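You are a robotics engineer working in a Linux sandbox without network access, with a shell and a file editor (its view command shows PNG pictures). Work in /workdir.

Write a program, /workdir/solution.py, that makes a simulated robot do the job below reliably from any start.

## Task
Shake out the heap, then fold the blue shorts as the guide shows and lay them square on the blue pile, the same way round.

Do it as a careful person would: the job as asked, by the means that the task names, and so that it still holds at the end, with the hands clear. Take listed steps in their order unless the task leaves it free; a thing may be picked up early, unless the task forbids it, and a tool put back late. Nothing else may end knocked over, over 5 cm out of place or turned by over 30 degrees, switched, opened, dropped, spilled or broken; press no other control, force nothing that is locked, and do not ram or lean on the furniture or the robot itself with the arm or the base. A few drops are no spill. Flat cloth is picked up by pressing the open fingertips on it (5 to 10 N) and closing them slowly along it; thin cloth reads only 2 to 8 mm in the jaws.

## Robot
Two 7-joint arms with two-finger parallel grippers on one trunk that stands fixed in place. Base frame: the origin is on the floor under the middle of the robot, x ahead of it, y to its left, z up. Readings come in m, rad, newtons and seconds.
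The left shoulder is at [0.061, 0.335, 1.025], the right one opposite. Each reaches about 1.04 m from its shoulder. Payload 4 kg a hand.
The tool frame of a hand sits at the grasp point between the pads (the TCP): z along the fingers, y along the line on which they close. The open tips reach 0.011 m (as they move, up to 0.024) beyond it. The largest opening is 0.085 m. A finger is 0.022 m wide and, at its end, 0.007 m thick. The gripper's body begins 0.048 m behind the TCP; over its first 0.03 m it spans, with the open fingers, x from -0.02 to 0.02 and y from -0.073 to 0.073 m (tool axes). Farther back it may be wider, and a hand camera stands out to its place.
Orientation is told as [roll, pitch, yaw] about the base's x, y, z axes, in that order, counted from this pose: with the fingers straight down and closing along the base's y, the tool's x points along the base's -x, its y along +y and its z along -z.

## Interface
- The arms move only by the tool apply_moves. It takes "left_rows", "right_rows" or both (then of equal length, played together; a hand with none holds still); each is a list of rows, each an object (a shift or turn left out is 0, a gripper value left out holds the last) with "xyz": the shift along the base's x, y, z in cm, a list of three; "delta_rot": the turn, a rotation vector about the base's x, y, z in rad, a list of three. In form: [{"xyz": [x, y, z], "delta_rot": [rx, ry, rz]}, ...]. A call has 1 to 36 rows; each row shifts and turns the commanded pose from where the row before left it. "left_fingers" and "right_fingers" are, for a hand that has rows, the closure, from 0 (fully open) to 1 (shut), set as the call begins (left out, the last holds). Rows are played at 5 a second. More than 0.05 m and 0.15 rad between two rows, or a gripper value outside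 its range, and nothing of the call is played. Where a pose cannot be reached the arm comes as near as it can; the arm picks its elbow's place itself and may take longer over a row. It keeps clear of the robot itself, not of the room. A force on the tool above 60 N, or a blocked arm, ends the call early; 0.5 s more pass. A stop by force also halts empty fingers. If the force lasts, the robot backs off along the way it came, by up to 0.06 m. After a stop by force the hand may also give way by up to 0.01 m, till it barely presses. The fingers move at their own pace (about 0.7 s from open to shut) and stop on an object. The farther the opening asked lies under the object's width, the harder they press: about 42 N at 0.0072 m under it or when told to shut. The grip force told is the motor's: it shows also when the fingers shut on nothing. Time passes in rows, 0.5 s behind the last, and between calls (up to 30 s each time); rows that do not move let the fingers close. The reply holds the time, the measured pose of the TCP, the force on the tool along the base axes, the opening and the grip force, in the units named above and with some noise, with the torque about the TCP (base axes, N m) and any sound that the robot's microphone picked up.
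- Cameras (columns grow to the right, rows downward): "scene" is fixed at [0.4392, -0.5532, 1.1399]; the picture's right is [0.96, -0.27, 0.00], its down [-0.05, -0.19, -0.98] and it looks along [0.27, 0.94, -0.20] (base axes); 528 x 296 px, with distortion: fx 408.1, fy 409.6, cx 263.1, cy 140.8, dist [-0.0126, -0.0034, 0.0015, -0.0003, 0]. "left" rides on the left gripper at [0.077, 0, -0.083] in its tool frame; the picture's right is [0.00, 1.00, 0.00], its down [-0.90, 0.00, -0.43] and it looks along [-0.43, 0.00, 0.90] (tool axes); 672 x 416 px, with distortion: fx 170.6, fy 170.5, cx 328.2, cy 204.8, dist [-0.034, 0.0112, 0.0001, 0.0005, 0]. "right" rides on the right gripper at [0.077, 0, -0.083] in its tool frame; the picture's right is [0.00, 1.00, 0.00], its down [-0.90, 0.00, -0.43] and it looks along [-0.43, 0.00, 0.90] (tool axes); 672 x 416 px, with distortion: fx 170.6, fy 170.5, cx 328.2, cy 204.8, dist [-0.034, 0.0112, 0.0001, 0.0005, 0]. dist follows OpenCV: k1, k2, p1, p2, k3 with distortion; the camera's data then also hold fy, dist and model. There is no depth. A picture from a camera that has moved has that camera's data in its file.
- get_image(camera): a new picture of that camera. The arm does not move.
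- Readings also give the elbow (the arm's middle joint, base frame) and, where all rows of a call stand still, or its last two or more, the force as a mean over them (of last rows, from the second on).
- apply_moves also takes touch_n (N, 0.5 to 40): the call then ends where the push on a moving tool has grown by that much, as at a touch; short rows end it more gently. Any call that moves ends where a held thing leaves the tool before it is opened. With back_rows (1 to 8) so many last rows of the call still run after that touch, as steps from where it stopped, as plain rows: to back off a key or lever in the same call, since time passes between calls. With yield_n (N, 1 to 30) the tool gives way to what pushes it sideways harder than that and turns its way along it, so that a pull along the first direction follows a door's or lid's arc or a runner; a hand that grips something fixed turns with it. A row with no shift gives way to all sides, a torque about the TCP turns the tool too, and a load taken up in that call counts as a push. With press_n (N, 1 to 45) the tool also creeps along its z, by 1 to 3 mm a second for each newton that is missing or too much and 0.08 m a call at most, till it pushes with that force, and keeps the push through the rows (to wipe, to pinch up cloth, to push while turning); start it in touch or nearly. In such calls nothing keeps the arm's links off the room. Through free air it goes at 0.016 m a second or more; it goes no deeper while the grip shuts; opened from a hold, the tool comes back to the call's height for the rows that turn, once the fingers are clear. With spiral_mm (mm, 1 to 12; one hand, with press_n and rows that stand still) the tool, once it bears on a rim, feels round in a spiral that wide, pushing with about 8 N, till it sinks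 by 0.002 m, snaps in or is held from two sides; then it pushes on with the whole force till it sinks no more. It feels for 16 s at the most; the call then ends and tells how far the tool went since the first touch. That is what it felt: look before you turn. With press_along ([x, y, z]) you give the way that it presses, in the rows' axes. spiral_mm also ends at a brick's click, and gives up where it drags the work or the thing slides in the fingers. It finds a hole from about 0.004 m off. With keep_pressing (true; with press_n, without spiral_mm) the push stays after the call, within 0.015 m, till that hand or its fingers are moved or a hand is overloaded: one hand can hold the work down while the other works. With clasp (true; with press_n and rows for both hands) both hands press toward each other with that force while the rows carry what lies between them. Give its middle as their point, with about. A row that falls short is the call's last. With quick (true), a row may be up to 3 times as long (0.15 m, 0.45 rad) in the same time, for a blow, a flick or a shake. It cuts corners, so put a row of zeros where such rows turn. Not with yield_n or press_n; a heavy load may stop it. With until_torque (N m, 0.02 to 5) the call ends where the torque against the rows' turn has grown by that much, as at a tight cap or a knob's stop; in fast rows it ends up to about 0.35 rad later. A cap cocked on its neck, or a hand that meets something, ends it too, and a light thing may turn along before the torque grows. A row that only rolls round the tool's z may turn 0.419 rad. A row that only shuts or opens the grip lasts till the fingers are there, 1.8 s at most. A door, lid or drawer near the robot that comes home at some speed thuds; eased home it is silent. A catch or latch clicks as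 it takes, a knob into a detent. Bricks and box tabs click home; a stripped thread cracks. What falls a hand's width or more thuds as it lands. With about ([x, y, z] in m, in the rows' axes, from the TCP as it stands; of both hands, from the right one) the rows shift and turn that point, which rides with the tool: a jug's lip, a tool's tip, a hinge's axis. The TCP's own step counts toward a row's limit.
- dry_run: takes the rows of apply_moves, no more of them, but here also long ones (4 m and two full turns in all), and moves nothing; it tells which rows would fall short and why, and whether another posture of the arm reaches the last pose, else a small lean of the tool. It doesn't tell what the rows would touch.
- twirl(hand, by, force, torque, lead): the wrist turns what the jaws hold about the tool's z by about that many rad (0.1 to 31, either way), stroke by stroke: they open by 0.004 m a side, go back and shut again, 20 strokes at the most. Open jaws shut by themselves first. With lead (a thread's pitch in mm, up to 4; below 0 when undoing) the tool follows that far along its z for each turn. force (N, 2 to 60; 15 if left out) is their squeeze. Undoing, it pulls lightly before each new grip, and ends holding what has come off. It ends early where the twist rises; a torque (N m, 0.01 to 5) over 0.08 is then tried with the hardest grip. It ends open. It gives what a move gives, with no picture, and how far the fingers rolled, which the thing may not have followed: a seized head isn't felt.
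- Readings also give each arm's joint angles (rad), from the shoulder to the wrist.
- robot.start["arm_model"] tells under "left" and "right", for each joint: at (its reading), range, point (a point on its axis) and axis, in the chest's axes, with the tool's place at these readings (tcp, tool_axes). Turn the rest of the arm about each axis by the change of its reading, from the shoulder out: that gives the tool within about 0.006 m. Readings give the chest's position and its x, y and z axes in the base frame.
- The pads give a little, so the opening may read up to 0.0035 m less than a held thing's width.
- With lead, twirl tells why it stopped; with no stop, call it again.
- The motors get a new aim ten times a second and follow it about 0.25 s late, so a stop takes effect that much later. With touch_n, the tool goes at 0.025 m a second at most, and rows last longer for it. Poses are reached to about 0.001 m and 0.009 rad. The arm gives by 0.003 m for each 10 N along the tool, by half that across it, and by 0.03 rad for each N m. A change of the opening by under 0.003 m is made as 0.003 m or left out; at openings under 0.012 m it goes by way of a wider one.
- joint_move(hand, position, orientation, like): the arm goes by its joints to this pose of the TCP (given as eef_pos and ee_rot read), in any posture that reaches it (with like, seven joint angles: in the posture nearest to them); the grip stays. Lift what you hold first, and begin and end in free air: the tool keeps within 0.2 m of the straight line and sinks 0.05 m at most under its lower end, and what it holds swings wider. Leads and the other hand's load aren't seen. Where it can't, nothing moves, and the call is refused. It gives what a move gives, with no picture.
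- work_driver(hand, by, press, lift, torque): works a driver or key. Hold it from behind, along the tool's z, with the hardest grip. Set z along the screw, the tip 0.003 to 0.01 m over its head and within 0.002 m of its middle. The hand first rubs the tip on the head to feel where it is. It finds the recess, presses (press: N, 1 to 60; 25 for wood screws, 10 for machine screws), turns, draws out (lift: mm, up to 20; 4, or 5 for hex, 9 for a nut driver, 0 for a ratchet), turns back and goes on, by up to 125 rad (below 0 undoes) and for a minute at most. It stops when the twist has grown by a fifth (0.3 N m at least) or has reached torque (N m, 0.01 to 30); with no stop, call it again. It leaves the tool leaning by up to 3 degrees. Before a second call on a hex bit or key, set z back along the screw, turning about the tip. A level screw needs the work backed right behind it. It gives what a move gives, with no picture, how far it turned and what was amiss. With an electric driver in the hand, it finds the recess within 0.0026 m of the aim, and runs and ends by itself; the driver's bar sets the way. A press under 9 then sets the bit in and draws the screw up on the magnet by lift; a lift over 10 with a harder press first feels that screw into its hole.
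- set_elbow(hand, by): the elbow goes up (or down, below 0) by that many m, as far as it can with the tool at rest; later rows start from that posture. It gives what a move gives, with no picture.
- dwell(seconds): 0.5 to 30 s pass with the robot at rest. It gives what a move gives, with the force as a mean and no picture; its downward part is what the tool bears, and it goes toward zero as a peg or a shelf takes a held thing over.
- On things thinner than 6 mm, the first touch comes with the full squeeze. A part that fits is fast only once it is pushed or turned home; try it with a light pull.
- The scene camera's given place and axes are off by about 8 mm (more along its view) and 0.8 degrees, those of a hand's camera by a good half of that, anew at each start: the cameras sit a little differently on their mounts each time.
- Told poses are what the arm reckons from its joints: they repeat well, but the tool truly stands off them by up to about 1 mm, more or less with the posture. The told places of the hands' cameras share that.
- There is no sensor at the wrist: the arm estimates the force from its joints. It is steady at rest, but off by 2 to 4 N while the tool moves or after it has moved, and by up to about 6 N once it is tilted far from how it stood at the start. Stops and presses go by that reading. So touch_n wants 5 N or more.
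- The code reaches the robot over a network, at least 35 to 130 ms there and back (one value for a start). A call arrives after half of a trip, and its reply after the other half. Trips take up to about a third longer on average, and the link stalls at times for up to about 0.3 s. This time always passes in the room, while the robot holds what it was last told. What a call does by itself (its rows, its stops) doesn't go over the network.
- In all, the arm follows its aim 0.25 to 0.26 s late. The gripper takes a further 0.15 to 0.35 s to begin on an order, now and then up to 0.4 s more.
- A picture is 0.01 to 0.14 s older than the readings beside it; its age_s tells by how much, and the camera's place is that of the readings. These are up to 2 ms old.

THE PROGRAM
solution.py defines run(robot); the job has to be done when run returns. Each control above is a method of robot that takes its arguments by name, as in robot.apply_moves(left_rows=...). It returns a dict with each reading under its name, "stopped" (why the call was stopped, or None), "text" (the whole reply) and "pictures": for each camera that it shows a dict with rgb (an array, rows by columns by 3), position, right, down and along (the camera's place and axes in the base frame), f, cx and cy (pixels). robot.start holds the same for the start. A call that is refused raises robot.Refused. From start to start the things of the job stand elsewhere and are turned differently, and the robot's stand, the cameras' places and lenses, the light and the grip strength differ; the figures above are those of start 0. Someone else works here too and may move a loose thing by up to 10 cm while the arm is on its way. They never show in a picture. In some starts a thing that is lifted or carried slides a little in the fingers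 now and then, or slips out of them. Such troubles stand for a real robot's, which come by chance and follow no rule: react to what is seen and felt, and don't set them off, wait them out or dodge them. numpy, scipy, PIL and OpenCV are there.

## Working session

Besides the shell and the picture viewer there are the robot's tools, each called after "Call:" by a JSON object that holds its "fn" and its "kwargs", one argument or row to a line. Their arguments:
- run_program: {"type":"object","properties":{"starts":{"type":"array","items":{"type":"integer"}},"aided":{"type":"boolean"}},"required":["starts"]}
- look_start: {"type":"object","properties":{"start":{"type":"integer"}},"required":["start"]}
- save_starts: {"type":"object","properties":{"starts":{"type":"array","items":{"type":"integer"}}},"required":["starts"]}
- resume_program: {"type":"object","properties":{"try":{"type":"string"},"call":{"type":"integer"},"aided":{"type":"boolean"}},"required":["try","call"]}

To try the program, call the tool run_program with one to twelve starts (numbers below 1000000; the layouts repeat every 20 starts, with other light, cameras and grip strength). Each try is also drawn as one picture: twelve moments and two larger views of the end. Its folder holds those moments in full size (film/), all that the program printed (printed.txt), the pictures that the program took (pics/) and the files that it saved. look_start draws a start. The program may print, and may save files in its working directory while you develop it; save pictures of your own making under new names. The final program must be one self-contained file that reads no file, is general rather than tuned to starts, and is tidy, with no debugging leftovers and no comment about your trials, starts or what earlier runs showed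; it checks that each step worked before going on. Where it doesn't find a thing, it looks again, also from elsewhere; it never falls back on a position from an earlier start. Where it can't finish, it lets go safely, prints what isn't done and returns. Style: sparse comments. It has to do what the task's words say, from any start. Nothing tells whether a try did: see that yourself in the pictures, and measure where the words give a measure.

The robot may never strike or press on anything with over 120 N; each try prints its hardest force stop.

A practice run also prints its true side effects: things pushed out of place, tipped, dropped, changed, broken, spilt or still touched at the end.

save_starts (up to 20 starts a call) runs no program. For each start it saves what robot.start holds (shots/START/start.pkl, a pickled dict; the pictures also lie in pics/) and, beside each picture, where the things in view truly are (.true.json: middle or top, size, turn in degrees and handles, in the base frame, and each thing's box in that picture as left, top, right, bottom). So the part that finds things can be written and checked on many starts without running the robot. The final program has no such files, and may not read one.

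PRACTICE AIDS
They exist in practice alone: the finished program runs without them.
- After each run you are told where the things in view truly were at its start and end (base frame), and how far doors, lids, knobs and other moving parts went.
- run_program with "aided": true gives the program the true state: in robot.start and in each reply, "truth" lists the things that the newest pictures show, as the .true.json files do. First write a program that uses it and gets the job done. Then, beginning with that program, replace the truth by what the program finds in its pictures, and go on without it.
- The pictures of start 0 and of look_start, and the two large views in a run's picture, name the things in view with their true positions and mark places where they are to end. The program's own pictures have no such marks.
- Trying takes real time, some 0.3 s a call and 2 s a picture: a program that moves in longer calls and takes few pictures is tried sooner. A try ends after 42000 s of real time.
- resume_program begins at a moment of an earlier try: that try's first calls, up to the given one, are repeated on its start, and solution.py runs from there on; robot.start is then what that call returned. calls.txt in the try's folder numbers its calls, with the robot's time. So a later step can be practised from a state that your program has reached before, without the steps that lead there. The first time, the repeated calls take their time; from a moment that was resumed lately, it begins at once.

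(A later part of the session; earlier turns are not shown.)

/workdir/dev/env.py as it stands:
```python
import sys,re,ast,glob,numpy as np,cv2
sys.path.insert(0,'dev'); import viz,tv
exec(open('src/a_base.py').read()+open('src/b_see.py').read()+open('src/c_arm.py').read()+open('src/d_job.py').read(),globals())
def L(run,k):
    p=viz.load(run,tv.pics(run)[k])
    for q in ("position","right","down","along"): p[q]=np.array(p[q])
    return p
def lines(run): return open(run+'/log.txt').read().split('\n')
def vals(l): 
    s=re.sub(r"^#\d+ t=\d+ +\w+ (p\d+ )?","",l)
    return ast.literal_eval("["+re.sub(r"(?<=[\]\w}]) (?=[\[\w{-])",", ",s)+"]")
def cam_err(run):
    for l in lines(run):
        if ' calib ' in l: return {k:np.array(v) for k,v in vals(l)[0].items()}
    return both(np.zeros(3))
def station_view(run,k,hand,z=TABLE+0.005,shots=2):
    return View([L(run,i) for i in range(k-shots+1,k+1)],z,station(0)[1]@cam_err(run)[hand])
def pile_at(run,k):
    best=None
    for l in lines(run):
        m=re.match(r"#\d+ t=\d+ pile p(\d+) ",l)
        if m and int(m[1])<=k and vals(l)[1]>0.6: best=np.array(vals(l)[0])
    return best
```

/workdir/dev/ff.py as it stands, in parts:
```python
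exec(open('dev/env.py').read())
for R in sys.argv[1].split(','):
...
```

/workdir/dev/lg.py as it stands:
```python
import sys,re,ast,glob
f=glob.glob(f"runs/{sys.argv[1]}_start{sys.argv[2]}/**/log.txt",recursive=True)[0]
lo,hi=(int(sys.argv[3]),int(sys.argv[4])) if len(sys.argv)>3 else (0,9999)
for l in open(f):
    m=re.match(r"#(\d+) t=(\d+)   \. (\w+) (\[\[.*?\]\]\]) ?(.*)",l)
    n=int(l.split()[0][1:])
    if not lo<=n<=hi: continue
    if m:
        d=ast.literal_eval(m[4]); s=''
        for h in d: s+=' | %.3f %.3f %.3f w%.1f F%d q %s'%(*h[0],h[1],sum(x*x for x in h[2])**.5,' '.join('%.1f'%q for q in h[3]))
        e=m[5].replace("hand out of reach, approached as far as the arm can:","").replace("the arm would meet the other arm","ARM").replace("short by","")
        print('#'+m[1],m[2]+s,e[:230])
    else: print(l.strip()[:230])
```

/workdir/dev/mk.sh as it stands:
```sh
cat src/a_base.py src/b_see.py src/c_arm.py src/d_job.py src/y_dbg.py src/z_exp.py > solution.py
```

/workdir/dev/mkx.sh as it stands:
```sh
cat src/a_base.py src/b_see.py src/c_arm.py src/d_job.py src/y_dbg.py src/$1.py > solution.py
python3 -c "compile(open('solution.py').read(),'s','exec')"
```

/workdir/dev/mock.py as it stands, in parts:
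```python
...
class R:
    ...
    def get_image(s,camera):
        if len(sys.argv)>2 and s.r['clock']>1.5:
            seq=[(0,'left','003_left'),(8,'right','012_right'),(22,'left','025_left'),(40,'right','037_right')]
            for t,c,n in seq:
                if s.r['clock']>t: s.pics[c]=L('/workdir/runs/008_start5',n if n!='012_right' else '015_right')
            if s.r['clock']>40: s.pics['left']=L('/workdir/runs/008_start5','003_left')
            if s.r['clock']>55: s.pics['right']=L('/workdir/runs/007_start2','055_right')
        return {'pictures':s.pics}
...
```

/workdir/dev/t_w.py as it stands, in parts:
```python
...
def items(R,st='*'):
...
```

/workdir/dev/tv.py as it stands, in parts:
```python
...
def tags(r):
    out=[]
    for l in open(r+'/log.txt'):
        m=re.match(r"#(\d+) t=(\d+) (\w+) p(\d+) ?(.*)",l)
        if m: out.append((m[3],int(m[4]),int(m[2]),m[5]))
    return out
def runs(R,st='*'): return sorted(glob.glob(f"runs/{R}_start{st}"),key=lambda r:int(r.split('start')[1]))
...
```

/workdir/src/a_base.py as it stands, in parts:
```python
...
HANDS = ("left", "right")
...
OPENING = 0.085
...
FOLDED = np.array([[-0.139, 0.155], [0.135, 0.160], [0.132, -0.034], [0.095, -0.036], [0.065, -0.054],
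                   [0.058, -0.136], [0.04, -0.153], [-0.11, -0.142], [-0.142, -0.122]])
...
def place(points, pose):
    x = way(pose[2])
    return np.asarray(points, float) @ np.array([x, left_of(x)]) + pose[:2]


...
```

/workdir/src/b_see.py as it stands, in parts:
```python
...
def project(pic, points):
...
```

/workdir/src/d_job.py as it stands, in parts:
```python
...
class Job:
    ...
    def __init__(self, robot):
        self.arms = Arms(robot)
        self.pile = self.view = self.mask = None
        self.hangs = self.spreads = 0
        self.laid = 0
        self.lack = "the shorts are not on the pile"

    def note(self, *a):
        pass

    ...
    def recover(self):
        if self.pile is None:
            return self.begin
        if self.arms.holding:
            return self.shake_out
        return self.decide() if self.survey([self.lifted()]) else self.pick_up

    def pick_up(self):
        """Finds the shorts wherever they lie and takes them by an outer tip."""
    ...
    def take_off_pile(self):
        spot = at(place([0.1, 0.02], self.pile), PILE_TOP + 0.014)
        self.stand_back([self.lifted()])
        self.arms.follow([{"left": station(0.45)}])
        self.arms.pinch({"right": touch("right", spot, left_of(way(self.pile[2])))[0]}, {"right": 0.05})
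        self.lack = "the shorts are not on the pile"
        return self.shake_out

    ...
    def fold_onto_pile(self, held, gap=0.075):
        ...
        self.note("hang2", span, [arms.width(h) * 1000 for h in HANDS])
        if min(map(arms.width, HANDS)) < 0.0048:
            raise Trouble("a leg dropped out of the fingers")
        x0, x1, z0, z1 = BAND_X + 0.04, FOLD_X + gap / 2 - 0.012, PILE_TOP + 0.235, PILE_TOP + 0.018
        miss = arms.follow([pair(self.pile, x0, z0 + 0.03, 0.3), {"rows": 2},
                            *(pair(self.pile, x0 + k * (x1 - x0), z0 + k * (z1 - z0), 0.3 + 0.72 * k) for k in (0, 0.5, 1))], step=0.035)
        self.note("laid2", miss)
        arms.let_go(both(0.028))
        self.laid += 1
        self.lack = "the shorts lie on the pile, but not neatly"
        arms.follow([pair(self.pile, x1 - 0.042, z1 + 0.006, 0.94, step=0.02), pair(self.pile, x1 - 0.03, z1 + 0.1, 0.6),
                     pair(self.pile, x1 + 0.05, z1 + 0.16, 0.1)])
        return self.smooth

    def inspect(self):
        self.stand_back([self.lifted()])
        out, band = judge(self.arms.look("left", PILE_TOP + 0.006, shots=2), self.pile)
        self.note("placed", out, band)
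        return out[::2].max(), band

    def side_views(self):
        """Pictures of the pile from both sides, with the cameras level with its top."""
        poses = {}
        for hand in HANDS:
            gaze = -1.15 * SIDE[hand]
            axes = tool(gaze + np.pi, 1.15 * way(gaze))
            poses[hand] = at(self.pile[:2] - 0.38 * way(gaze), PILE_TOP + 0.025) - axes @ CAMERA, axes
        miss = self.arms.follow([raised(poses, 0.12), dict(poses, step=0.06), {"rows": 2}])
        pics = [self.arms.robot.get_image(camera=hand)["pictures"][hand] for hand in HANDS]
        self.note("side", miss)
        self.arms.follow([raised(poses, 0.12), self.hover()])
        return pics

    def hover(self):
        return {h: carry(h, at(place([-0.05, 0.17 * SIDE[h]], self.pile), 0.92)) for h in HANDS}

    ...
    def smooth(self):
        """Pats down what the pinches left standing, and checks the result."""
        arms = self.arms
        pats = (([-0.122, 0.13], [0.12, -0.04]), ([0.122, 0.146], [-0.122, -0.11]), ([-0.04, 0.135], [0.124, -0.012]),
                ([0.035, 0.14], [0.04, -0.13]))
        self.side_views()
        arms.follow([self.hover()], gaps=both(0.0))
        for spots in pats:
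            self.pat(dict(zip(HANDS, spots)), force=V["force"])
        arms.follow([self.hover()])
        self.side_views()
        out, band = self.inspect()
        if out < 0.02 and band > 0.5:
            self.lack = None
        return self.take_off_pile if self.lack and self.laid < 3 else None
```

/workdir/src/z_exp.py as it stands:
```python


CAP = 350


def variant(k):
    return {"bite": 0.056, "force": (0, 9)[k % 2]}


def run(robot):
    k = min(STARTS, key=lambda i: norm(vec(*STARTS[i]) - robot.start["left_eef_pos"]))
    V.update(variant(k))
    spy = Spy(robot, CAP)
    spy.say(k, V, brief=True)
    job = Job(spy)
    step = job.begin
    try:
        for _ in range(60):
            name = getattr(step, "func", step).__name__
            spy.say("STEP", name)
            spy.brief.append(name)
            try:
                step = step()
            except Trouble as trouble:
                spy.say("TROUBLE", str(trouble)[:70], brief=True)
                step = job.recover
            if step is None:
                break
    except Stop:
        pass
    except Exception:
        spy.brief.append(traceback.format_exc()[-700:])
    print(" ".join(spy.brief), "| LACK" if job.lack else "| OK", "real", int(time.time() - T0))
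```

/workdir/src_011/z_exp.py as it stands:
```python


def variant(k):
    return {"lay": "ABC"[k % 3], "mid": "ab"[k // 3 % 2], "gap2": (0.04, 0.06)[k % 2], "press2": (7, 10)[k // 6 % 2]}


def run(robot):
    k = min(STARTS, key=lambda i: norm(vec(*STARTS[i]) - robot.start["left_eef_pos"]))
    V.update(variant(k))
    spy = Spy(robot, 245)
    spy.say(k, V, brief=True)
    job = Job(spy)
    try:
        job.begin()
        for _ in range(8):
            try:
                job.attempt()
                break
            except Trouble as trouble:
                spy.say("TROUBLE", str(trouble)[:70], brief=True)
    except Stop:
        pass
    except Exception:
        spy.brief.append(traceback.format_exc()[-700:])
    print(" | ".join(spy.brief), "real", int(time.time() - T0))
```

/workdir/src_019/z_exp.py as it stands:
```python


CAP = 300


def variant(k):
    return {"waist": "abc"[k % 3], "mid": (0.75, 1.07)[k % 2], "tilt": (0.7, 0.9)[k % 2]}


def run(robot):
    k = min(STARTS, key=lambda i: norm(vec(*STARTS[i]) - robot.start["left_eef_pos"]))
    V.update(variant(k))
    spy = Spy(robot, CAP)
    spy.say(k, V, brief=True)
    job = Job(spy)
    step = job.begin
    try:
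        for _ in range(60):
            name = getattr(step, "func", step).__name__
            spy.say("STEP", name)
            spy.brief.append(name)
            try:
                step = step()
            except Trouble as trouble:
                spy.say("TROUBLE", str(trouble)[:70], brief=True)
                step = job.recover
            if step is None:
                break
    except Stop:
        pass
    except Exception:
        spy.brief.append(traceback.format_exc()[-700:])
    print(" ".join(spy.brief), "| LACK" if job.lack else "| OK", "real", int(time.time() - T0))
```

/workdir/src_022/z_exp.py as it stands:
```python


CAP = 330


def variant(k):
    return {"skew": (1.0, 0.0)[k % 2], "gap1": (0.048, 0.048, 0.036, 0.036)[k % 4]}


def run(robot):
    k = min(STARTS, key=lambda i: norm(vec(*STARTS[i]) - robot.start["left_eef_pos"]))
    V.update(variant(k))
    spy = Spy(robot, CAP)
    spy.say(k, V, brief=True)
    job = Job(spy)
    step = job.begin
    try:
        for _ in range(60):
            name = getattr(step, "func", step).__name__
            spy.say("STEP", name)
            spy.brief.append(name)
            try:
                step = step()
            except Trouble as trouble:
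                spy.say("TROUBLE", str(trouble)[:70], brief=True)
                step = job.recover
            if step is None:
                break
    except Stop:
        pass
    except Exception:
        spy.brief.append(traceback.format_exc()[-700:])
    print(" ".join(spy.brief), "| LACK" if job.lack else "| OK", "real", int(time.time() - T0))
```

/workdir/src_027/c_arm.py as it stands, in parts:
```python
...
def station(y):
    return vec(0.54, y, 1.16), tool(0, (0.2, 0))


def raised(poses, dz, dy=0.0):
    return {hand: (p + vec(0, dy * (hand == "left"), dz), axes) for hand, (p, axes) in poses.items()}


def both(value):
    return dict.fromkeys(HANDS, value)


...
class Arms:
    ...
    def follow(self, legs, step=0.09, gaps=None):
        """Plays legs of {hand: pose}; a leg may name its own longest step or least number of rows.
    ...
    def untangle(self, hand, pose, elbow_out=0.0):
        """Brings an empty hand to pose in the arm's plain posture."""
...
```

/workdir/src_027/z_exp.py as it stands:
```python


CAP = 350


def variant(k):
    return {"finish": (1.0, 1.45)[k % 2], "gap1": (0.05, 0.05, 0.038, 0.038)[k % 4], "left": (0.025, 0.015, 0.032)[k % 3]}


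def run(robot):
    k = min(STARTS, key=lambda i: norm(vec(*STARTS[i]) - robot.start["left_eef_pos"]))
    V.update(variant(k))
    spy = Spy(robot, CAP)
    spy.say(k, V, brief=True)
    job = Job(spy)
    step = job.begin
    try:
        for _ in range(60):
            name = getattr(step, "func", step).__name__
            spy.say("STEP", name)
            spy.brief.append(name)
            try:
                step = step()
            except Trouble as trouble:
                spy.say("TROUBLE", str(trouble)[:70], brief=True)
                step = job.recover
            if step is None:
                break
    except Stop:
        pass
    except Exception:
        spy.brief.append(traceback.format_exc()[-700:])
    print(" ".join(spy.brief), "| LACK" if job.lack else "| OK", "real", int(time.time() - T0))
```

View /workdir/v/a.png

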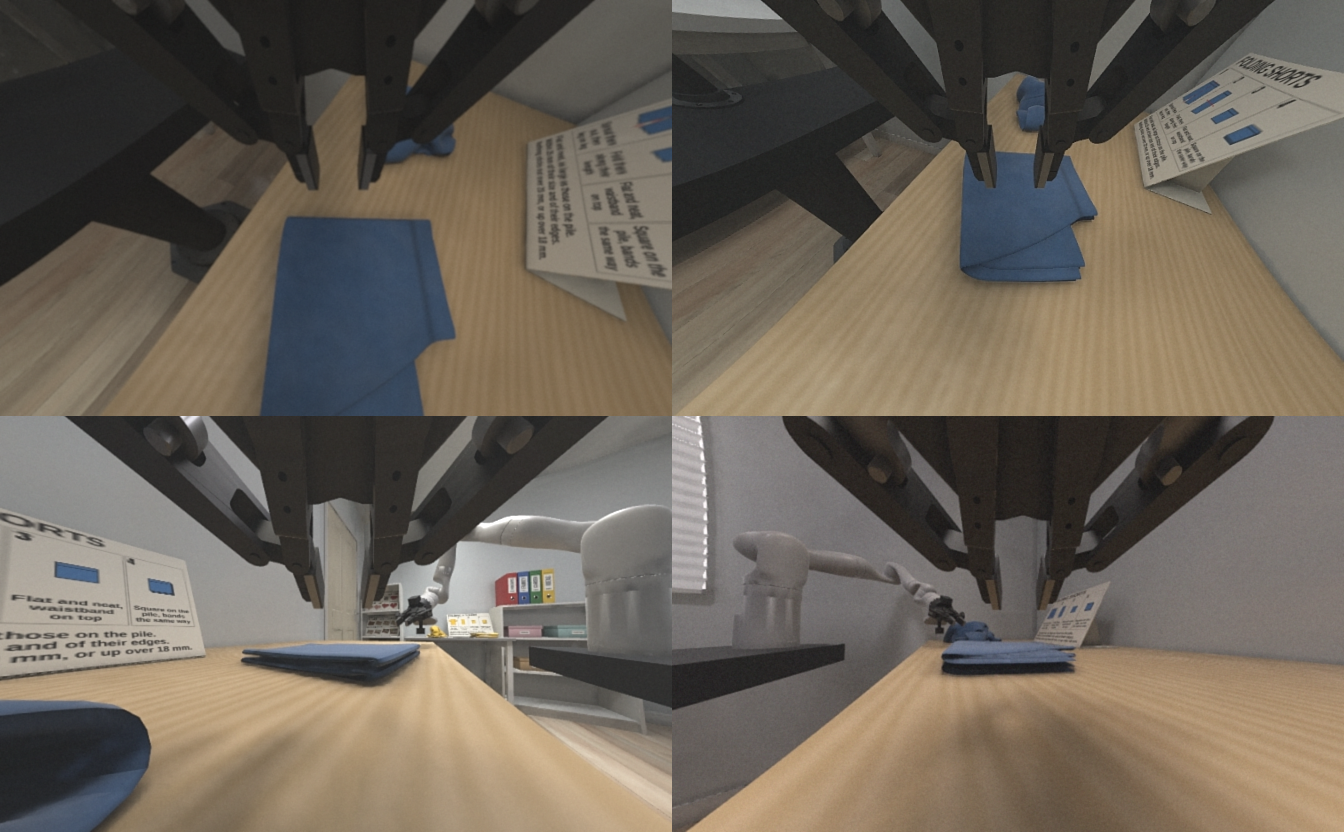

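```bash
cd /workdir && python3 - <<'E'
s=open('src/d_job.py').read()
s=s.replace('''        miss = self.arms.follow([raised(poses, 0.12), dict(poses, step=0.06), {"rows": 2}])
        pics = [self.arms.robot.get_image(camera=hand)["pictures"][hand] for hand in HANDS]
        self.note("side", miss)
        self.arms.follow([raised(poses, 0.12), self.hover()])
        return pics
''','''        for hand, pose in raised(poses, 0.12).items():
            self.arms.untangle(hand, pose)
        miss = self.arms.follow([dict(poses, step=0.06), {"rows": 2}], gaps=both(OPENING))
        pics = [self.arms.robot.get_image(camera=hand)["pictures"][hand] for hand in HANDS]
        self.note("side", miss)
        self.arms.follow([raised(poses, 0.12)])
        for hand, pose in self.hover().items():
            self.arms.untangle(hand, pose)
        return pics
''')
s=s.replace('''        self.side_views()
        arms.follow([self.hover()], gaps=both(0.0))
''','''        out, band = self.inspect()
        if out > 0.04 or band < 0.25:
            return self.take_off_pile
        self.side_views()
''')
s=s.replace('''        arms.follow([self.hover()])
        self.side_views()
''','''        arms.follow([self.hover()])
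        self.side_views()
''')
s=s.replace('''        if self.arms.holding:
            return self.shake_out
''','''        if self.arms.holding:
            return self.shake_out
        if self.on_pile:
            return self.smooth
''')
s=s.replace('''        self.laid = 0
''','''        self.laid, self.on_pile = 0, False
''')
s=s.replace('''        self.laid += 1
''','''        self.laid, self.on_pile = self.laid + 1, True
''')
s=s.replace('''{"right": 0.05})
        self.lack = "the shorts are not on the pile"
''','''{"right": 0.05})
        self.on_pile, self.lack = False, "the shorts are not on the pile"
''')
open('src/d_job.py','w').write(s)
E
sh dev/mkx.sh z_dry
```

```text
(no output)
```

Call:
{"fn": "run_program", "kwargs": {
  "starts": [0,1,2,3],
  "aided": true
}}

```text
start 0: the program ran to its end; ended at 190 s after 88 calls; force stops 0; side effects: none; picture: runs/029_start0/film.png
truly, at the start (base frame, m): blue shorts middle [0.641, 0.435, 0.767], its own corners (two of the hem, then the upper outer ends) [[0.619, 0.484, 0.736], [0.604, 0.354, 0.736], [0.617, 0.365, 0.763], [0.591, 0.42, 0.737]], the middle of its top edge [0.672, 0.358, 0.803], 21% lying open; folded blue shorts middle [0.688, -0.013, 0.759], turned -66.0 degrees; folded blue shorts middle [0.669, -0.005, 0.743], turned -67.0 degrees
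truly, at the end (base frame, m): blue shorts middle [0.641, 0.435, 0.767], its own corners (two of the hem, then the upper outer ends) [[0.619, 0.484, 0.736], [0.604, 0.354, 0.736], [0.617, 0.365, 0.763], [0.591, 0.42, 0.737]], the middle of its top edge [0.672, 0.358, 0.803], 21% lying open; folded blue shorts middle [0.688, -0.013, 0.759], turned -66.0 degrees; folded blue shorts middle [0.669, -0.005, 0.743], turned -67.0 degrees
#0 t=0 0 {'bite': 0.056, 'force': 0}
@25(0.21)
@47(0.21)
@96(0.21)
@132
@189

start 1: the program ran to its end; ended at 181 s after 95 calls; force stops 0; side effects: none; picture: runs/029_start1/film.png
truly, at the start (base frame, m): blue shorts middle [0.641, 0.435, 0.767], its own corners (two of the hem, then the upper outer ends) [[0.62, 0.484, 0.736], [0.604, 0.354, 0.736], [0.617, 0.365, 0.763], [0.591, 0.42, 0.737]], the middle of its top edge [0.672, 0.358, 0.803], 21% lying open; folded blue shorts middle [0.639, -0.03, 0.759], turned -91.0 degrees; folded blue shorts middle [0.628, -0.035, 0.743], turned -92.0 degrees
truly, at the end (base frame, m): blue shorts middle [0.641, 0.435, 0.767], its own corners (two of the hem, then the upper outer ends) [[0.62, 0.484, 0.736], [0.604, 0.354, 0.736], [0.617, 0.365, 0.763], [0.591, 0.42, 0.737]], the middle of its top edge [0.672, 0.358, 0.803], 21% lying open; folded blue shorts middle [0.64, -0.03, 0.759], turned -91.0 degrees; folded blue shorts middle [0.628, -0.035, 0.743], turned -92.0 degrees
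#0 t=0 1 {'bite': 0.056, 'force': 9}
@25(0.21)
@46(0.21)
@96(0.21)
@120
@181

start 2: the program ran to its end; ended at 181 s after 87 calls; force stops 0; side effects: none; picture: runs/029_start2/film.png
truly, at the start (base frame, m): blue shorts middle [0.641, 0.435, 0.767], its own corners (two of the hem, then the upper outer ends) [[0.62, 0.484, 0.736], [0.604, 0.354, 0.736], [0.617, 0.365, 0.763], [0.591, 0.42, 0.737]], the middle of its top edge [0.672, 0.358, 0.803], 21% lying open; folded blue shorts middle [0.668, 0.08, 0.759], turned -83.0 degrees; folded blue shorts middle [0.659, 0.079, 0.743], turned -84.0 degrees
truly, at the end (base frame, m): blue shorts middle [0.641, 0.435, 0.767], its own corners (two of the hem, then the upper outer ends) [[0.62, 0.484, 0.736], [0.604, 0.354, 0.736], [0.617, 0.365, 0.763], [0.591, 0.42, 0.737]], the middle of its top edge [0.672, 0.358, 0.803], 21% lying open; folded blue shorts middle [0.668, 0.08, 0.759], turned -83.0 degrees; folded blue shorts middle [0.659, 0.079, 0.743], turned -84.0 degrees
#0 t=0 2 {'bite': 0.056, 'force': 0}
@24(0.21)
@45(0.21)
@93(0.21)
@116
@181

start 3: the program ran to its end; ended at 180 s after 95 calls; force stops 0; side effects: none; picture: runs/029_start3/film.png
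truly, at the start (base frame, m): blue shorts middle [0.641, 0.435, 0.767], its own corners (two of the hem, then the upper outer ends) [[0.619, 0.484, 0.736], [0.604, 0.354, 0.736], [0.617, 0.365, 0.763], [0.591, 0.42, 0.737]], the middle of its top edge [0.672, 0.358, 0.803], 21% lying open; folded blue shorts middle [0.653, -0.045, 0.759], turned -97.0 degrees; folded blue shorts middle [0.642, -0.041, 0.743], turned -98.0 degrees
truly, at the end (base frame, m): blue shorts middle [0.641, 0.435, 0.767], its own corners (two of the hem, then the upper outer ends) [[0.619, 0.484, 0.736], [0.604, 0.354, 0.736], [0.617, 0.365, 0.763], [0.591, 0.42, 0.737]], the middle of its top edge [0.672, 0.358, 0.803], 21% lying open; folded blue shorts middle [0.653, -0.045, 0.759], turned -97.0 degrees; folded blue shorts middle [0.642, -0.041, 0.743], turned -99.0 degrees
#0 t=0 3 {'bite': 0.056, 'force': 9}
@24(0.21)
@44(0.21)
@92(0.21)
@116
@180
```

```bash
cd /workdir && for s in 0; do n=$(grep "===== smooth" runs/029_start$s/log.txt | sed 's/#\([0-9]*\).*/\1/'); python3 dev/lg.py 029 $s $((n-1)) 200 | grep -v true | cut -c1-200; done; grep -c "row [0-9]" runs/029_start*/log.txt; grep -h "row [0-9]" runs/029_start*/log.txt | sed 's/\(#[0-9]*\).*\] \[\(.\)\([lr]\)/\1 \3/' | cut -c1-170 | head -20
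```

```text
#54 117 | 0.493 0.032 0.800 w28.1 F1 q 1.8 1.2 1.1 2.1 0.4 -0.0 -0.5 | 0.571 -0.162 0.804 w28.1 F3 q 1.1 1.1 0.9 2.4 0.2 -1.0 -2.4 ["left  row 3 (row 3: the arm would meet the robot's body;  0.005 m a
#55 128 | 0.581 0.065 0.961 w28.1 F1 q 0.0 1.3 -1.9 1.2 1.6 1.9 -0.1 | 0.671 -0.123 0.965 w28.1 F1 q 0.1 0.9 -0.5 0.9 0.4 1.4 -1.7 ['left  row 4 (row 4: joint 7 at its end (1 is at the shoulder);  0.0
#55 t=128 ===== smooth
#56 132 | 0.541 0.017 1.160 w85.1 F1 q 0.3 0.8 -1.3 0.7 1.0 1.9 -1.0 | 0.540 -0.420 1.159 w85.1 F0 q -0.8 0.4 -0.9 1.2 0.3 1.5 -0.1 
#59 t=132 placed p15 [-0.01, -0.017, -0.009, -0.016, -0.006, -0.012, -0.01, -0.011] 1.0
#60 139 | 0.583 0.237 0.948 w85.1 F2 q -0.8 0.8 -0.6 1.9 -1.1 0.8 -0.7 | 0.540 -0.420 1.159 w85.1 F1 q -0.8 0.4 -0.9 1.2 0.3 1.5 -0.1 
#61 144 | 0.583 0.237 0.948 w85.1 F1 q -0.8 0.8 -0.6 1.9 -1.1 0.8 -0.7 | 0.583 -0.262 0.948 w85.1 F3 q -0.8 0.8 -0.6 1.8 -1.0 0.9 -0.8 
#62 146 | 0.582 0.237 0.828 w85.1 F3 q -0.8 1.1 -0.6 1.9 -1.1 0.7 -0.5 | 0.583 -0.260 0.828 w85.1 F4 q -0.8 1.1 -0.6 1.8 -1.1 0.8 -0.5 
#64 t=146 side p17 0.001
#65 147 | 0.582 0.236 0.948 w85.1 F3 q -0.8 0.8 -0.6 1.9 -1.1 0.8 -0.7 | 0.583 -0.262 0.949 w85.1 F4 q -0.8 0.8 -0.6 1.8 -1.1 0.9 -0.8 
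#66 152 | 0.581 0.124 0.940 w85.1 F2 q 0.3 0.7 -0.1 1.2 0.1 1.2 -0.0 | 0.583 -0.263 0.949 w85.1 F4 q -0.8 0.8 -0.6 1.8 -1.1 0.9 -0.8 
#67 155 | 0.581 0.125 0.939 w85.1 F2 q 0.3 0.7 -0.1 1.2 0.1 1.2 -0.0 | 0.715 -0.189 0.940 w85.1 F0 q 0.2 1.0 0.0 0.7 -0.0 1.5 0.0 
#68 158 | 0.527 0.065 0.859 w0.0 F3 q 0.1 0.6 -0.3 1.8 -0.1 0.5 0.2 | 0.814 -0.009 0.857 w0.0 F1 q 0.3 1.2 -0.1 0.6 -0.2 0.9 0.2 
#69 t=158 pat p18 {'left': [-0.122, 0.13], 'right': [0.12, -0.04]}
#70 161 | 0.746 0.177 0.857 w0.0 F1 q -0.0 1.0 -0.2 0.9 -0.1 1.1 0.2 | 0.622 -0.167 0.857 w0.0 F0 q 0.0 0.7 -0.2 1.5 -0.3 0.8 0.3 
#71 t=161 pat p19 {'left': [0.122, 0.146], 'right': [-0.122, -0.11]}
#72 164 | 0.601 0.103 0.858 w0.0 F2 q 0.1 0.7 -0.3 1.5 -0.1 0.7 0.2 | 0.806 0.018 0.856 w0.0 F1 q 0.3 1.2 -0.1 0.6 -0.2 0.9 0.2 
#73 t=164 pat p20 {'left': [-0.04, 0.135], 'right': [0.124, -0.012]}
#74 167 | 0.668 0.137 0.858 w0.0 F2 q 0.0 0.8 -0.3 1.3 -0.1 0.8 0.2 | 0.780 -0.121 0.858 w0.0 F2 q 0.1 1.1 -0.1 0.6 -0.2 1.2 0.2 
#75 t=167 pat p21 {'left': [0.035, 0.14], 'right': [0.04, -0.13]}
#76 168 | 0.581 0.124 0.941 w0.0 F2 q 0.3 0.7 -0.1 1.2 0.1 1.2 -0.0 | 0.715 -0.188 0.941 w0.0 F2 q 0.2 1.0 0.0 0.7 -0.0 1.5 0.0 
#77 172 | 0.583 0.237 0.948 w0.0 F2 q -0.8 0.8 -0.6 1.9 -1.1 0.8 -0.7 | 0.715 -0.189 0.940 w0.0 F1 q 0.2 1.0 0.0 0.7 -0.0 1.5 0.0 
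#78 177 | 0.582 0.237 0.949 w0.0 F2 q -0.8 0.8 -0.6 1.9 -1.1 0.8 -0.7 | 0.582 -0.261 0.948 w0.0 F4 q -0.8 0.8 -0.6 1.8 -1.1 0.9 -0.8 
#79 178 | 0.582 0.237 0.828 w84.7 F2 q -0.8 1.1 -0.6 1.9 -1.2 0.7 -0.4 | 0.583 -0.261 0.828 w85.1 F4 q -0.8 1.1 -0.5 1.8 -1.1 0.8 -0.5 
#81 t=178 side p23 0.001
#82 180 | 0.582 0.237 0.949 w84.7 F3 q -0.8 0.8 -0.6 1.9 -1.1 0.8 -0.7 | 0.582 -0.261 0.949 w85.1 F4 q -0.8 0.8 -0.6 1.8 -1.1 0.9 -0.8 
#83 184 | 0.581 0.124 0.940 w84.7 F2 q 0.3 0.7 -0.1 1.2 0.1 1.2 -0.0 | 0.582 -0.261 0.948 w85.1 F4 q -0.8 0.8 -0.6 1.8 -1.1 0.9 -0.8 
#84 187 | 0.581 0.124 0.940 w84.7 F2 q 0.3 0.7 -0.1 1.2 0.1 1.2 -0.0 | 0.714 -0.188 0.940 w85.1 F1 q 0.2 1.0 0.1 0.7 -0.1 1.5 0.0 
#85 189 | 0.539 0.018 1.160 w84.7 F2 q 0.6 0.5 -0.0 0.8 0.1 1.7 -0.6 | 0.539 -0.420 1.160 w85.1 F2 q -0.1 0.3 0.2 1.2 -0.1 1.5 0.3 
#88 t=189 placed p26 [-0.01, -0.017, -0.008, -0.014, -0.005, -0.014, -0.012, -0.011] 1.0
runs/029_start0/log.txt:2
runs/029_start1/log.txt:0
runs/029_start2/log.txt:0
runs/029_start3/log.txt:0
#54 left hand out of reach, approached as far as the arm can: row 3 (row 3: the arm would meet the robot's body; short by 0.005 m and 0.017 rad)"]
#55 left hand out of reach, approached as far as the arm can: row 4 (row 4: joint 7 at its end (1 is at the shoulder); short by 0.008 m and 0.035 rad)']
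```

```bash
cd /workdir && sed -i 's/^CAP = 350/CAP = 400/' src/z_exp.py && sh dev/mk.sh && python3 -c "compile(open('solution.py').read(),'s','exec')" && rm -rf src_030 && cp -r src src_030
```

```text
(no output)
```

Call:
{"fn": "run_program", "kwargs": {
  "starts": [1,4,7,8,10,11,12,13,14,15,16,17],
  "aided": true
}}

```text
start 1: the program ran to its end; ended at 403 s after 179 calls; force stops 0; side effects: keep shorts is still touched; picture: runs/030_start1/film.png
truly, at the start (base frame, m): blue shorts middle [0.641, 0.435, 0.767], its own corners (two of the hem, then the upper outer ends) [[0.62, 0.484, 0.736], [0.604, 0.354, 0.736], [0.617, 0.365, 0.763], [0.591, 0.42, 0.737]], the middle of its top edge [0.672, 0.358, 0.803], 21% lying open; folded blue shorts middle [0.639, -0.03, 0.759], turned -91.0 degrees; folded blue shorts middle [0.628, -0.035, 0.743], turned -92.0 degrees
truly, at the end (base frame, m): blue shorts middle [0.685, -0.36, 0.743], its own corners (two of the hem, then the upper outer ends) [[0.912, -0.079, 0.751], [0.915, -0.643, 0.741], [0.487, -0.557, 0.746], [0.481, -0.197, 0.738]], the middle of its top edge [0.464, -0.364, 0.736], 86% lying open; folded blue shorts middle [0.639, -0.03, 0.759], turned -91.0 degrees; folded blue shorts middle [0.628, -0.035, 0.743], turned -92.0 degrees
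#0 t=0 1 {'bite': 0.056, 'force': 9} begin pick_up take shake_out @109(0.64) spread @132(0.90) fold_legs @177(0.47) fold_onto_pile smooth @204 take_off_pile shake_out @260(0.53) hang_by @289(0.72) spread @312(0.81) spread @334(0.74) spread @356(0.82) hang_by @387(0.74) spread | LACK real 3117

start 4: the program ran to its end; ended at 259 s after 126 calls; force stops 0; side effects: none; picture: runs/030_start4/film.png
truly, at the start (base frame, m): blue shorts middle [0.641, 0.435, 0.767], its own corners (two of the hem, then the upper outer ends) [[0.619, 0.484, 0.736], [0.604, 0.354, 0.736], [0.617, 0.365, 0.763], [0.591, 0.42, 0.737]], the middle of its top edge [0.672, 0.358, 0.803], 21% lying open; folded blue shorts middle [0.658, -0.049, 0.759], turned -99.0 degrees; folded blue shorts middle [0.649, -0.044, 0.743], turned -100.0 degrees
truly, at the end (base frame, m): blue shorts middle [0.651, -0.027, 0.777], its own corners (two of the hem, then the upper outer ends) [[0.733, -0.163, 0.779], [0.67, -0.191, 0.771], [0.788, -0.106, 0.787], [0.781, -0.106, 0.768]], the middle of its top edge [0.814, 0.077, 0.772], 30% lying open; folded blue shorts middle [0.658, -0.049, 0.759], turned -99.0 degrees; folded blue shorts middle [0.649, -0.044, 0.743], turned -100.0 degrees
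#0 t=0 4 {'bite': 0.056, 'force': 0} begin pick_up take shake_out @112(0.62) spread @136(0.89) fold_legs @178(0.47) fold_onto_pile smooth @204 @258 | OK real 1981

start 7: the program ran to its end; ended at 279 s after 132 calls; force stops 0; side effects: none; picture: runs/030_start7/film.png
truly, at the start (base frame, m): blue shorts middle [0.641, 0.435, 0.767], its own corners (two of the hem, then the upper outer ends) [[0.619, 0.484, 0.736], [0.604, 0.354, 0.736], [0.617, 0.365, 0.763], [0.591, 0.42, 0.737]], the middle of its top edge [0.672, 0.358, 0.803], 21% lying open; folded blue shorts middle [0.668, 0.022, 0.759], turned -94.0 degrees; folded blue shorts middle [0.656, 0.02, 0.743], turned -95.0 degrees
truly, at the end (base frame, m): blue shorts middle [0.657, 0.043, 0.777], its own corners (two of the hem, then the upper outer ends) [[0.747, -0.086, 0.781], [0.696, -0.127, 0.773], [0.792, -0.021, 0.784], [0.794, -0.027, 0.768]], the middle of its top edge [0.813, 0.161, 0.773], 30% lying open; folded blue shorts middle [0.669, 0.022, 0.759], turned -94.0 degrees; folded blue shorts middle [0.656, 0.02, 0.743], turned -95.0 degrees
#0 t=0 7 {'bite': 0.056, 'force': 9} begin pick_up take shake_out @112(0.63) spread @139(0.89) fold_legs @184(0.47) fold_onto_pile smooth @216 @278 | OK real 2057

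start 8: the program ran to its end; ended at 265 s after 119 calls; force stops 0; side effects: none; picture: runs/030_start8/film.png
truly, at the start (base frame, m): blue shorts middle [0.641, 0.435, 0.767], its own corners (two of the hem, then the upper outer ends) [[0.619, 0.484, 0.736], [0.604, 0.354, 0.736], [0.617, 0.365, 0.763], [0.591, 0.42, 0.737]], the middle of its top edge [0.672, 0.358, 0.803], 21% lying open; folded blue shorts middle [0.67, 0.033, 0.759], turned -88.0 degrees; folded blue shorts middle [0.659, 0.029, 0.743], turned -89.0 degrees
truly, at the end (base frame, m): blue shorts middle [0.659, 0.045, 0.777], its own corners (two of the hem, then the upper outer ends) [[0.765, -0.062, 0.77], [0.726, -0.103, 0.769], [0.802, -0.029, 0.787], [0.789, -0.017, 0.768]], the middle of its top edge [0.804, 0.15, 0.782], 30% lying open; folded blue shorts middle [0.67, 0.033, 0.759], turned -88.0 degrees; folded blue shorts middle [0.659, 0.029, 0.743], turned -89.0 degrees
#0 t=0 8 {'bite': 0.056, 'force': 0} begin pick_up take shake_out @114(0.52) spread @138(0.87) fold_legs @177(0.48) fold_onto_pile smooth @205 @264 | OK real 1916

start 10: the program ran to its end; ended at 403 s after 216 calls; force stops 0; side effects: none; picture: runs/030_start10/film.png
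truly, at the start (base frame, m): blue shorts middle [0.641, 0.435, 0.767], its own corners (two of the hem, then the upper outer ends) [[0.62, 0.484, 0.736], [0.604, 0.354, 0.736], [0.617, 0.365, 0.763], [0.591, 0.42, 0.737]], the middle of its top edge [0.672, 0.358, 0.803], 21% lying open; folded blue shorts middle [0.664, -0.012, 0.759], turned -76.0 degrees; folded blue shorts middle [0.653, -0.009, 0.743], turned -77.0 degrees
truly, at the end (base frame, m): blue shorts middle [0.591, 0.138, 0.77], its own corners (two of the hem, then the upper outer ends) [[0.695, 0.026, 0.778], [0.647, -0.043, 0.769], [0.722, 0.148, 0.783], [0.711, 0.115, 0.777]], the middle of its top edge [0.664, 0.289, 0.736], 22% lying open; folded blue shorts middle [0.665, -0.011, 0.759], turned -75.0 degrees; folded blue shorts middle [0.654, -0.008, 0.743], turned -76.0 degrees
#0 t=0 10 {'bite': 0.056, 'force': 0} begin pick_up take shake_out @118(0.60) spread @142(0.91) fold_legs @188(0.48) fold_onto_pile smooth @217 @275 take_off_pile #131 t=289 TROUBLE a pinch caught no cloth recover smooth @294 take_off_pile #145 t=308 TROUBLE a pinch caught no cloth recover smooth @313 take_off_pile #158 t=326 TROUBLE a pinch caught no cloth recover smooth @332 take_off_pile #170 t=343 TROUBLE a pinch caught no cloth recover smooth @349 take_off_pile #184 t=362 TROUBLE a pinch caught no cloth recover smooth @368 take_off_pile #196 t=379 TROUBLE a pinch caught no cloth recover smooth @385 take_off_pile #210 t=398 TROUBLE a pinch caught no cloth recover smooth @402 take_off_pile | LACK real 2484

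start 11: the program ran to its end; ended at 271 s after 127 calls; force stops 0; side effects: none; picture: runs/030_start11/film.png
truly, at the start (base frame, m): blue shorts middle [0.641, 0.435, 0.767], its own corners (two of the hem, then the upper outer ends) [[0.62, 0.484, 0.736], [0.604, 0.354, 0.736], [0.617, 0.365, 0.763], [0.591, 0.42, 0.737]], the middle of its top edge [0.672, 0.358, 0.803], 21% lying open; folded blue shorts middle [0.682, -0.007, 0.759], turned -93.0 degrees; folded blue shorts middle [0.67, -0.01, 0.743], turned -94.0 degrees
truly, at the end (base frame, m): blue shorts middle [0.669, 0.014, 0.777], its own corners (two of the hem, then the upper outer ends) [[0.747, -0.141, 0.77], [0.704, -0.131, 0.768], [0.818, -0.033, 0.778], [0.8, -0.054, 0.771]], the middle of its top edge [0.819, 0.114, 0.769], 30% lying open; folded blue shorts middle [0.682, -0.007, 0.759], turned -93.0 degrees; folded blue shorts middle [0.67, -0.01, 0.743], turned -94.0 degrees
#0 t=0 11 {'bite': 0.056, 'force': 9} begin pick_up take shake_out @113(0.53) spread @136(0.86) fold_legs @175(0.46) fold_onto_pile smooth @205 @270 | OK real 1929

start 12: the program ran to its end; ended at 277 s after 133 calls; force stops 0; side effects: none; picture: runs/030_start12/film.png
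truly, at the start (base frame, m): blue shorts middle [0.641, 0.435, 0.767], its own corners (two of the hem, then the upper outer ends) [[0.619, 0.484, 0.736], [0.604, 0.354, 0.736], [0.617, 0.365, 0.763], [0.591, 0.42, 0.737]], the middle of its top edge [0.672, 0.358, 0.803], 21% lying open; folded blue shorts middle [0.648, 0.044, 0.759], turned -81.0 degrees; folded blue shorts middle [0.639, 0.044, 0.743], turned -82.0 degrees
truly, at the end (base frame, m): blue shorts middle [0.635, 0.05, 0.778], its own corners (two of the hem, then the upper outer ends) [[0.748, -0.075, 0.775], [0.714, -0.081, 0.768], [0.778, 0.022, 0.787], [0.776, 0.011, 0.774]], the middle of its top edge [0.77, 0.18, 0.767], 30% lying open; folded blue shorts middle [0.648, 0.044, 0.759], turned -81.0 degrees; folded blue shorts middle [0.64, 0.044, 0.743], turned -82.0 degrees
#0 t=0 12 {'bite': 0.056, 'force': 0} begin pick_up take shake_out #21 t=50 TROUBLE the cloth left the fingers recover @52(0.32) pick_up take shake_out @128(0.65) spread @151(0.89) fold_legs @194(0.47) fold_onto_pile smooth @220 @277 | OK real 1998

start 13: the program ran to its end; ended at 403 s after 182 calls; force stops 0; side effects: none; picture: runs/030_start13/film.png
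truly, at the start (base frame, m): blue shorts middle [0.641, 0.435, 0.767], its own corners (two of the hem, then the upper outer ends) [[0.62, 0.484, 0.736], [0.604, 0.354, 0.736], [0.617, 0.365, 0.763], [0.591, 0.42, 0.737]], the middle of its top edge [0.672, 0.358, 0.803], 21% lying open; folded blue shorts middle [0.663, -0.04, 0.759], turned -89.0 degrees; folded blue shorts middle [0.652, -0.045, 0.743], turned -90.0 degrees
truly, at the end (base frame, m): blue shorts middle [0.656, -0.011, 0.777], its own corners (two of the hem, then the upper outer ends) [[0.756, -0.13, 0.786], [0.715, -0.169, 0.769], [0.787, -0.089, 0.773], [0.807, -0.039, 0.775]], the middle of its top edge [0.803, 0.098, 0.787], 31% lying open; folded blue shorts middle [0.663, -0.04, 0.759], turned -90.0 degrees; folded blue shorts middle [0.652, -0.045, 0.743], turned -91.0 degrees
#0 t=0 13 {'bite': 0.056, 'force': 9} begin pick_up take shake_out @119(0.54) spread @145(0.82) spread @168(0.81) spread @190(0.79) hang_by @222(0.76) spread @247(0.87) spread @269(0.85) fold_legs @315(0.46) fold_onto_pile smooth @343 | LACK real 2923

start 14: the program ran to its end; ended at 401 s after 178 calls; force stops 0; side effects: none; picture: runs/030_start14/film.png
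truly, at the start (base frame, m): blue shorts middle [0.641, 0.435, 0.767], its own corners (two of the hem, then the upper outer ends) [[0.619, 0.484, 0.736], [0.604, 0.354, 0.736], [0.617, 0.365, 0.763], [0.591, 0.42, 0.737]], the middle of its top edge [0.672, 0.358, 0.803], 21% lying open; folded blue shorts middle [0.658, 0.056, 0.759], turned -88.0 degrees; folded blue shorts middle [0.647, 0.051, 0.743], turned -89.0 degrees
truly, at the end (base frame, m): blue shorts middle [0.678, -0.329, 0.74], its own corners (two of the hem, then the upper outer ends) [[0.897, -0.033, 0.75], [0.918, -0.619, 0.75], [0.474, -0.527, 0.737], [0.458, -0.162, 0.738]], the middle of its top edge [0.449, -0.336, 0.743], 88% lying open; folded blue shorts middle [0.658, 0.056, 0.759], turned -88.0 degrees
#0 t=0 14 {'bite': 0.056, 'force': 0} begin pick_up take shake_out @116(0.61) spread @140(0.89) fold_legs @184(0.54) fold_onto_pile pick_up take shake_out @237(0.50) hang_by @267(0.65) hang_by @295(0.67) pick_up take shake_out @350(0.72) spread @373(0.87) spread @395(0.88) fold_legs | LACK real 3033

start 15: the program ran to its end; ended at 401 s after 218 calls; force stops 0; side effects: shorts pile is still touched; picture: runs/030_start15/film.png
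truly, at the start (base frame, m): blue shorts middle [0.641, 0.435, 0.767], its own corners (two of the hem, then the upper outer ends) [[0.619, 0.484, 0.736], [0.604, 0.354, 0.736], [0.617, 0.365, 0.763], [0.591, 0.42, 0.737]], the middle of its top edge [0.672, 0.358, 0.803], 21% lying open; folded blue shorts middle [0.668, 0.036, 0.759], turned -84.0 degrees; folded blue shorts middle [0.658, 0.035, 0.743], turned -85.0 degrees
truly, at the end (base frame, m): blue shorts middle [0.604, 0.207, 0.769], its own corners (two of the hem, then the upper outer ends) [[0.704, 0.069, 0.78], [0.664, 0.047, 0.773], [0.687, 0.188, 0.782], [0.701, 0.208, 0.764]], the middle of its top edge [0.629, 0.35, 0.741], 19% lying open; folded blue shorts middle [0.669, 0.038, 0.758], turned -84.0 degrees; folded blue shorts middle [0.66, 0.037, 0.743], turned -85.0 degrees; shorts folding guide middle [1.011, 0.362, 0.868], turned -108.0 degrees
#0 t=0 15 {'bite': 0.056, 'force': 9} begin pick_up take shake_out @112(0.54) hang_by @144(0.72) spread @168(0.85) fold_legs @216(0.46) fold_onto_pile smooth @245 @309 take_off_pile #154 t=319 TROUBLE a pinch caught no cloth recover smooth @323 take_off_pile #167 t=335 TROUBLE a pinch caught no cloth recover smooth @340 take_off_pile #180 t=352 TROUBLE a pinch caught no cloth recover smooth @356 take_off_pile #193 t=368 TROUBLE a pinch caught no cloth recover smooth @373 take_off_pile #206 t=386 TROUBLE a pinch caught no cloth recover smooth @390 take_off_pile | LACK real 2630

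start 16: the program ran to its end; ended at 401 s after 177 calls; force stops 0; side effects: keep shorts is still touched; picture: runs/030_start16/film.png
truly, at the start (base frame, m): blue shorts middle [0.641, 0.435, 0.767], its own corners (two of the hem, then the upper outer ends) [[0.62, 0.484, 0.736], [0.604, 0.354, 0.736], [0.617, 0.365, 0.763], [0.591, 0.42, 0.737]], the middle of its top edge [0.672, 0.358, 0.803], 21% lying open; folded blue shorts middle [0.666, -0.045, 0.759], turned -103.0 degrees; folded blue shorts middle [0.66, -0.038, 0.743], turned -104.0 degrees
truly, at the end (base frame, m): blue shorts middle [0.68, -0.364, 0.743], its own corners (two of the hem, then the upper outer ends) [[0.908, -0.643, 0.753], [0.912, -0.083, 0.753], [0.468, -0.172, 0.744], [0.472, -0.521, 0.743]], the middle of its top edge [0.456, -0.361, 0.737], 87% lying open; folded blue shorts middle [0.666, -0.045, 0.759], turned -103.0 degrees
#0 t=0 16 {'bite': 0.056, 'force': 0} begin pick_up take shake_out @118(0.56) spread @141(0.88) fold_legs @186(0.47) fold_onto_pile smooth @213 @271 take_off_pile shake_out @327(0.35) pick_up take shake_out @384(0.74) spread | LACK real 3006

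start 17: the program ran to its end; ended at 297 s after 145 calls; force stops 0; side effects: none; picture: runs/030_start17/film.png
truly, at the start (base frame, m): blue shorts middle [0.641, 0.435, 0.767], its own corners (two of the hem, then the upper outer ends) [[0.62, 0.484, 0.736], [0.604, 0.354, 0.736], [0.617, 0.365, 0.763], [0.591, 0.42, 0.737]], the middle of its top edge [0.672, 0.358, 0.803], 21% lying open; folded blue shorts middle [0.631, 0.004, 0.759], turned -91.0 degrees; folded blue shorts middle [0.62, -0.002, 0.743], turned -92.0 degrees
truly, at the end (base frame, m): blue shorts middle [0.623, 0.022, 0.777], its own corners (two of the hem, then the upper outer ends) [[0.715, -0.12, 0.773], [0.685, -0.131, 0.769], [0.755, -0.041, 0.785], [0.76, -0.025, 0.768]], the middle of its top edge [0.773, 0.144, 0.775], 30% lying open; folded blue shorts middle [0.631, 0.004, 0.759], turned -91.0 degrees; folded blue shorts middle [0.62, -0.002, 0.743], turned -92.0 degrees
#0 t=0 17 {'bite': 0.056, 'force': 9} begin pick_up take shake_out @112(0.49) hang_by @139(0.62) spread @163(0.90) fold_legs @205(0.47) fold_onto_pile smooth @233 @297 | OK real 2211
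```

```bash
cd /workdir && cat > dev/pl.py <<'E'
import sys; exec(open('dev/env.py').read())
R=sys.argv[1]
for r in tv.runs(R):
    ls=lines(r); o=[]
    for i,l in enumerate(ls):
        m=re.match(r"#\d+ t=\d+ (laid2|placed|pat|side) p",l)
        if m:
            z=ls[i+1].split()[-1] if 'true' in ls[i+1] else '?'
            if m[1]=='placed':
                v=vals(l); o.append(f"\n    placed {np.round(np.array(v[0])*1000).astype(int).tolist()} b{v[1]:.2f} z{z}")
            else: o.append(f"{m[1]} {z}")
    print(r.split('start')[1],' '.join(o[:int(sys.argv[2]) if len(sys.argv)>2 else 9]))
E
python3 dev/pl.py 030
cat > dev/pv.py <<'E'
"""pv.py RUN k [starts]: k-th 'placed' top view in the pile frame, with template"""
import sys; exec(open('dev/env.py').read())
R=sys.argv[1]; ks=[int(k) for k in sys.argv[2].split(',')]; ims=[]; res=0.0011
for r in tv.runs(R):
    s=r.split('start')[1]
    if len(sys.argv)>3 and s not in sys.argv[3].split(','): continue
    T=[t for t in tv.tags(r) if t[0]=='placed']
    for k in ks:
        if not T[k:][:1]: continue
        n=T[k][1]-1; pile=pile_at(r,n); p=L(r,n); p['position']=p['position']-station(0)[1]@cam_err(r)['left']
        X,Y=np.meshgrid(np.arange(0.19,-0.19,-res),np.arange(0.21,-0.21,-res),indexing='ij')
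        P=place(np.dstack([X,Y]),pile); u,v=viz.project(p,np.dstack([P,np.full(X.shape,0.775)]))
        im=cv2.remap(p['rgb'][:,:,::-1].copy(),u.astype(np.float32),v.astype(np.float32),cv2.INTER_CUBIC)
        im=cv2.convertScaleAbs(im,alpha=150/np.median(im.max(2)[100:250,100:250]))
        cv2.polylines(im,[np.round(np.column_stack([0.21-FOLDED[:,1],0.19-FOLDED[:,0]])/res).astype(np.int32)],True,(0,255,255),1)
        cv2.putText(im,f"s{s} t{T[k][2]}",(5,15),0,0.55,(0,0,255),2); ims.append(im)
c=min(4,len(ims))
while len(ims)%c: ims.append(ims[0]*0)
cv2.imwrite('v/b.png',np.vstack([np.hstack(ims[i:i+c]) for i in range(0,len(ims),c)]))
E
python3 dev/pv.py 030 0
```

```text
1 laid2 0.806 
    placed [43, 25, 73, -5, 5, -10, -9, -2] b0.99 z0.801
4 laid2 0.805 
    placed [-2, -19, -11, -12, -4, -4, -11, -5] b0.92 z0.801 side 0.801 pat 0.8 pat 0.8 pat 0.8 pat 0.8 side 0.8 
    placed [-1, -19, -10, -13, -4, -6, -10, -5] b0.96 z0.8
7 laid2 0.804 
    placed [0, -13, -5, -8, 0, -7, -9, -5] b0.93 z0.803 side 0.803 pat 0.8 pat 0.8 pat 0.799 pat 0.799 side 0.799 
    placed [0, -13, -5, -8, 1, -6, -7, -5] b0.99 z0.799
8 laid2 0.806 
    placed [3, -16, -6, -14, -6, -7, -8, 1] b0.96 z0.806 side 0.806 pat 0.806 pat 0.805 pat 0.804 pat 0.804 side 0.804 
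    placed [3, -16, -6, -15, -6, -7, -10, 1] b0.97 z0.804
10 laid2 0.808 
    placed [9, -11, -7, -10, 2, 13, 8, 5] b0.98 z0.801 side 0.801 pat 0.843 pat 0.842 pat 0.842 pat 0.842 side 0.813 
    placed [-7, 32, 146, 62, -4, -9, -8, -7] b1.00 z0.813
11 laid2 0.804 
    placed [-1, -17, -4, -13, -2, -10, -10, 6] b0.92 z0.8 side 0.8 pat 0.798 pat 0.798 pat 0.798 pat 0.798 side 0.798 
    placed [-2, -18, -3, -11, 0, -11, -10, 4] b0.98 z0.798
12 laid2 0.807 
    placed [-1, -20, -11, -18, -2, -7, -8, 9] b0.95 z0.807 side 0.807 pat 0.806 pat 0.806 pat 0.806 pat 0.806 side 0.806 
    placed [-1, -18, -10, -18, 0, -9, -8, 7] b0.95 z0.806
13 laid2 0.807 
    placed [11, -4, 3, -8, -4, -10, -10, -1] b1.00 z0.806 side 0.806 pat 0.804 pat 0.799 pat 0.799 pat 0.799 side 0.799
14 
15 laid2 0.81 
    placed [-10, -19, -6, -10, -4, -10, -13, 1] b0.57 z0.805 side 0.805 pat 0.847 pat 0.842 pat 0.844 pat 0.842 side 0.81 
    placed [-10, -14, 155, 87, -1, -15, -13, -12] b1.00 z0.81
16 laid2 0.809 
    placed [-10, -18, 10, -7, 3, -17, -15, -11] b0.47 z0.803 side 0.803 pat 0.802 pat 0.802 pat 0.801 pat 0.801 side 0.801 
    placed [-10, -17, 11, -7, 2, -18, -15, -12] b0.48 z0.801
17 laid2 0.806 
    placed [0, -17, -10, -17, -6, -11, -14, 6] b0.96 z0.801 side 0.801 pat 0.8 pat 0.799 pat 0.799 pat 0.799 side 0.799 
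    placed [-2, -18, -10, -17, -7, -14, -14, 3] b1.00 z0.799
```

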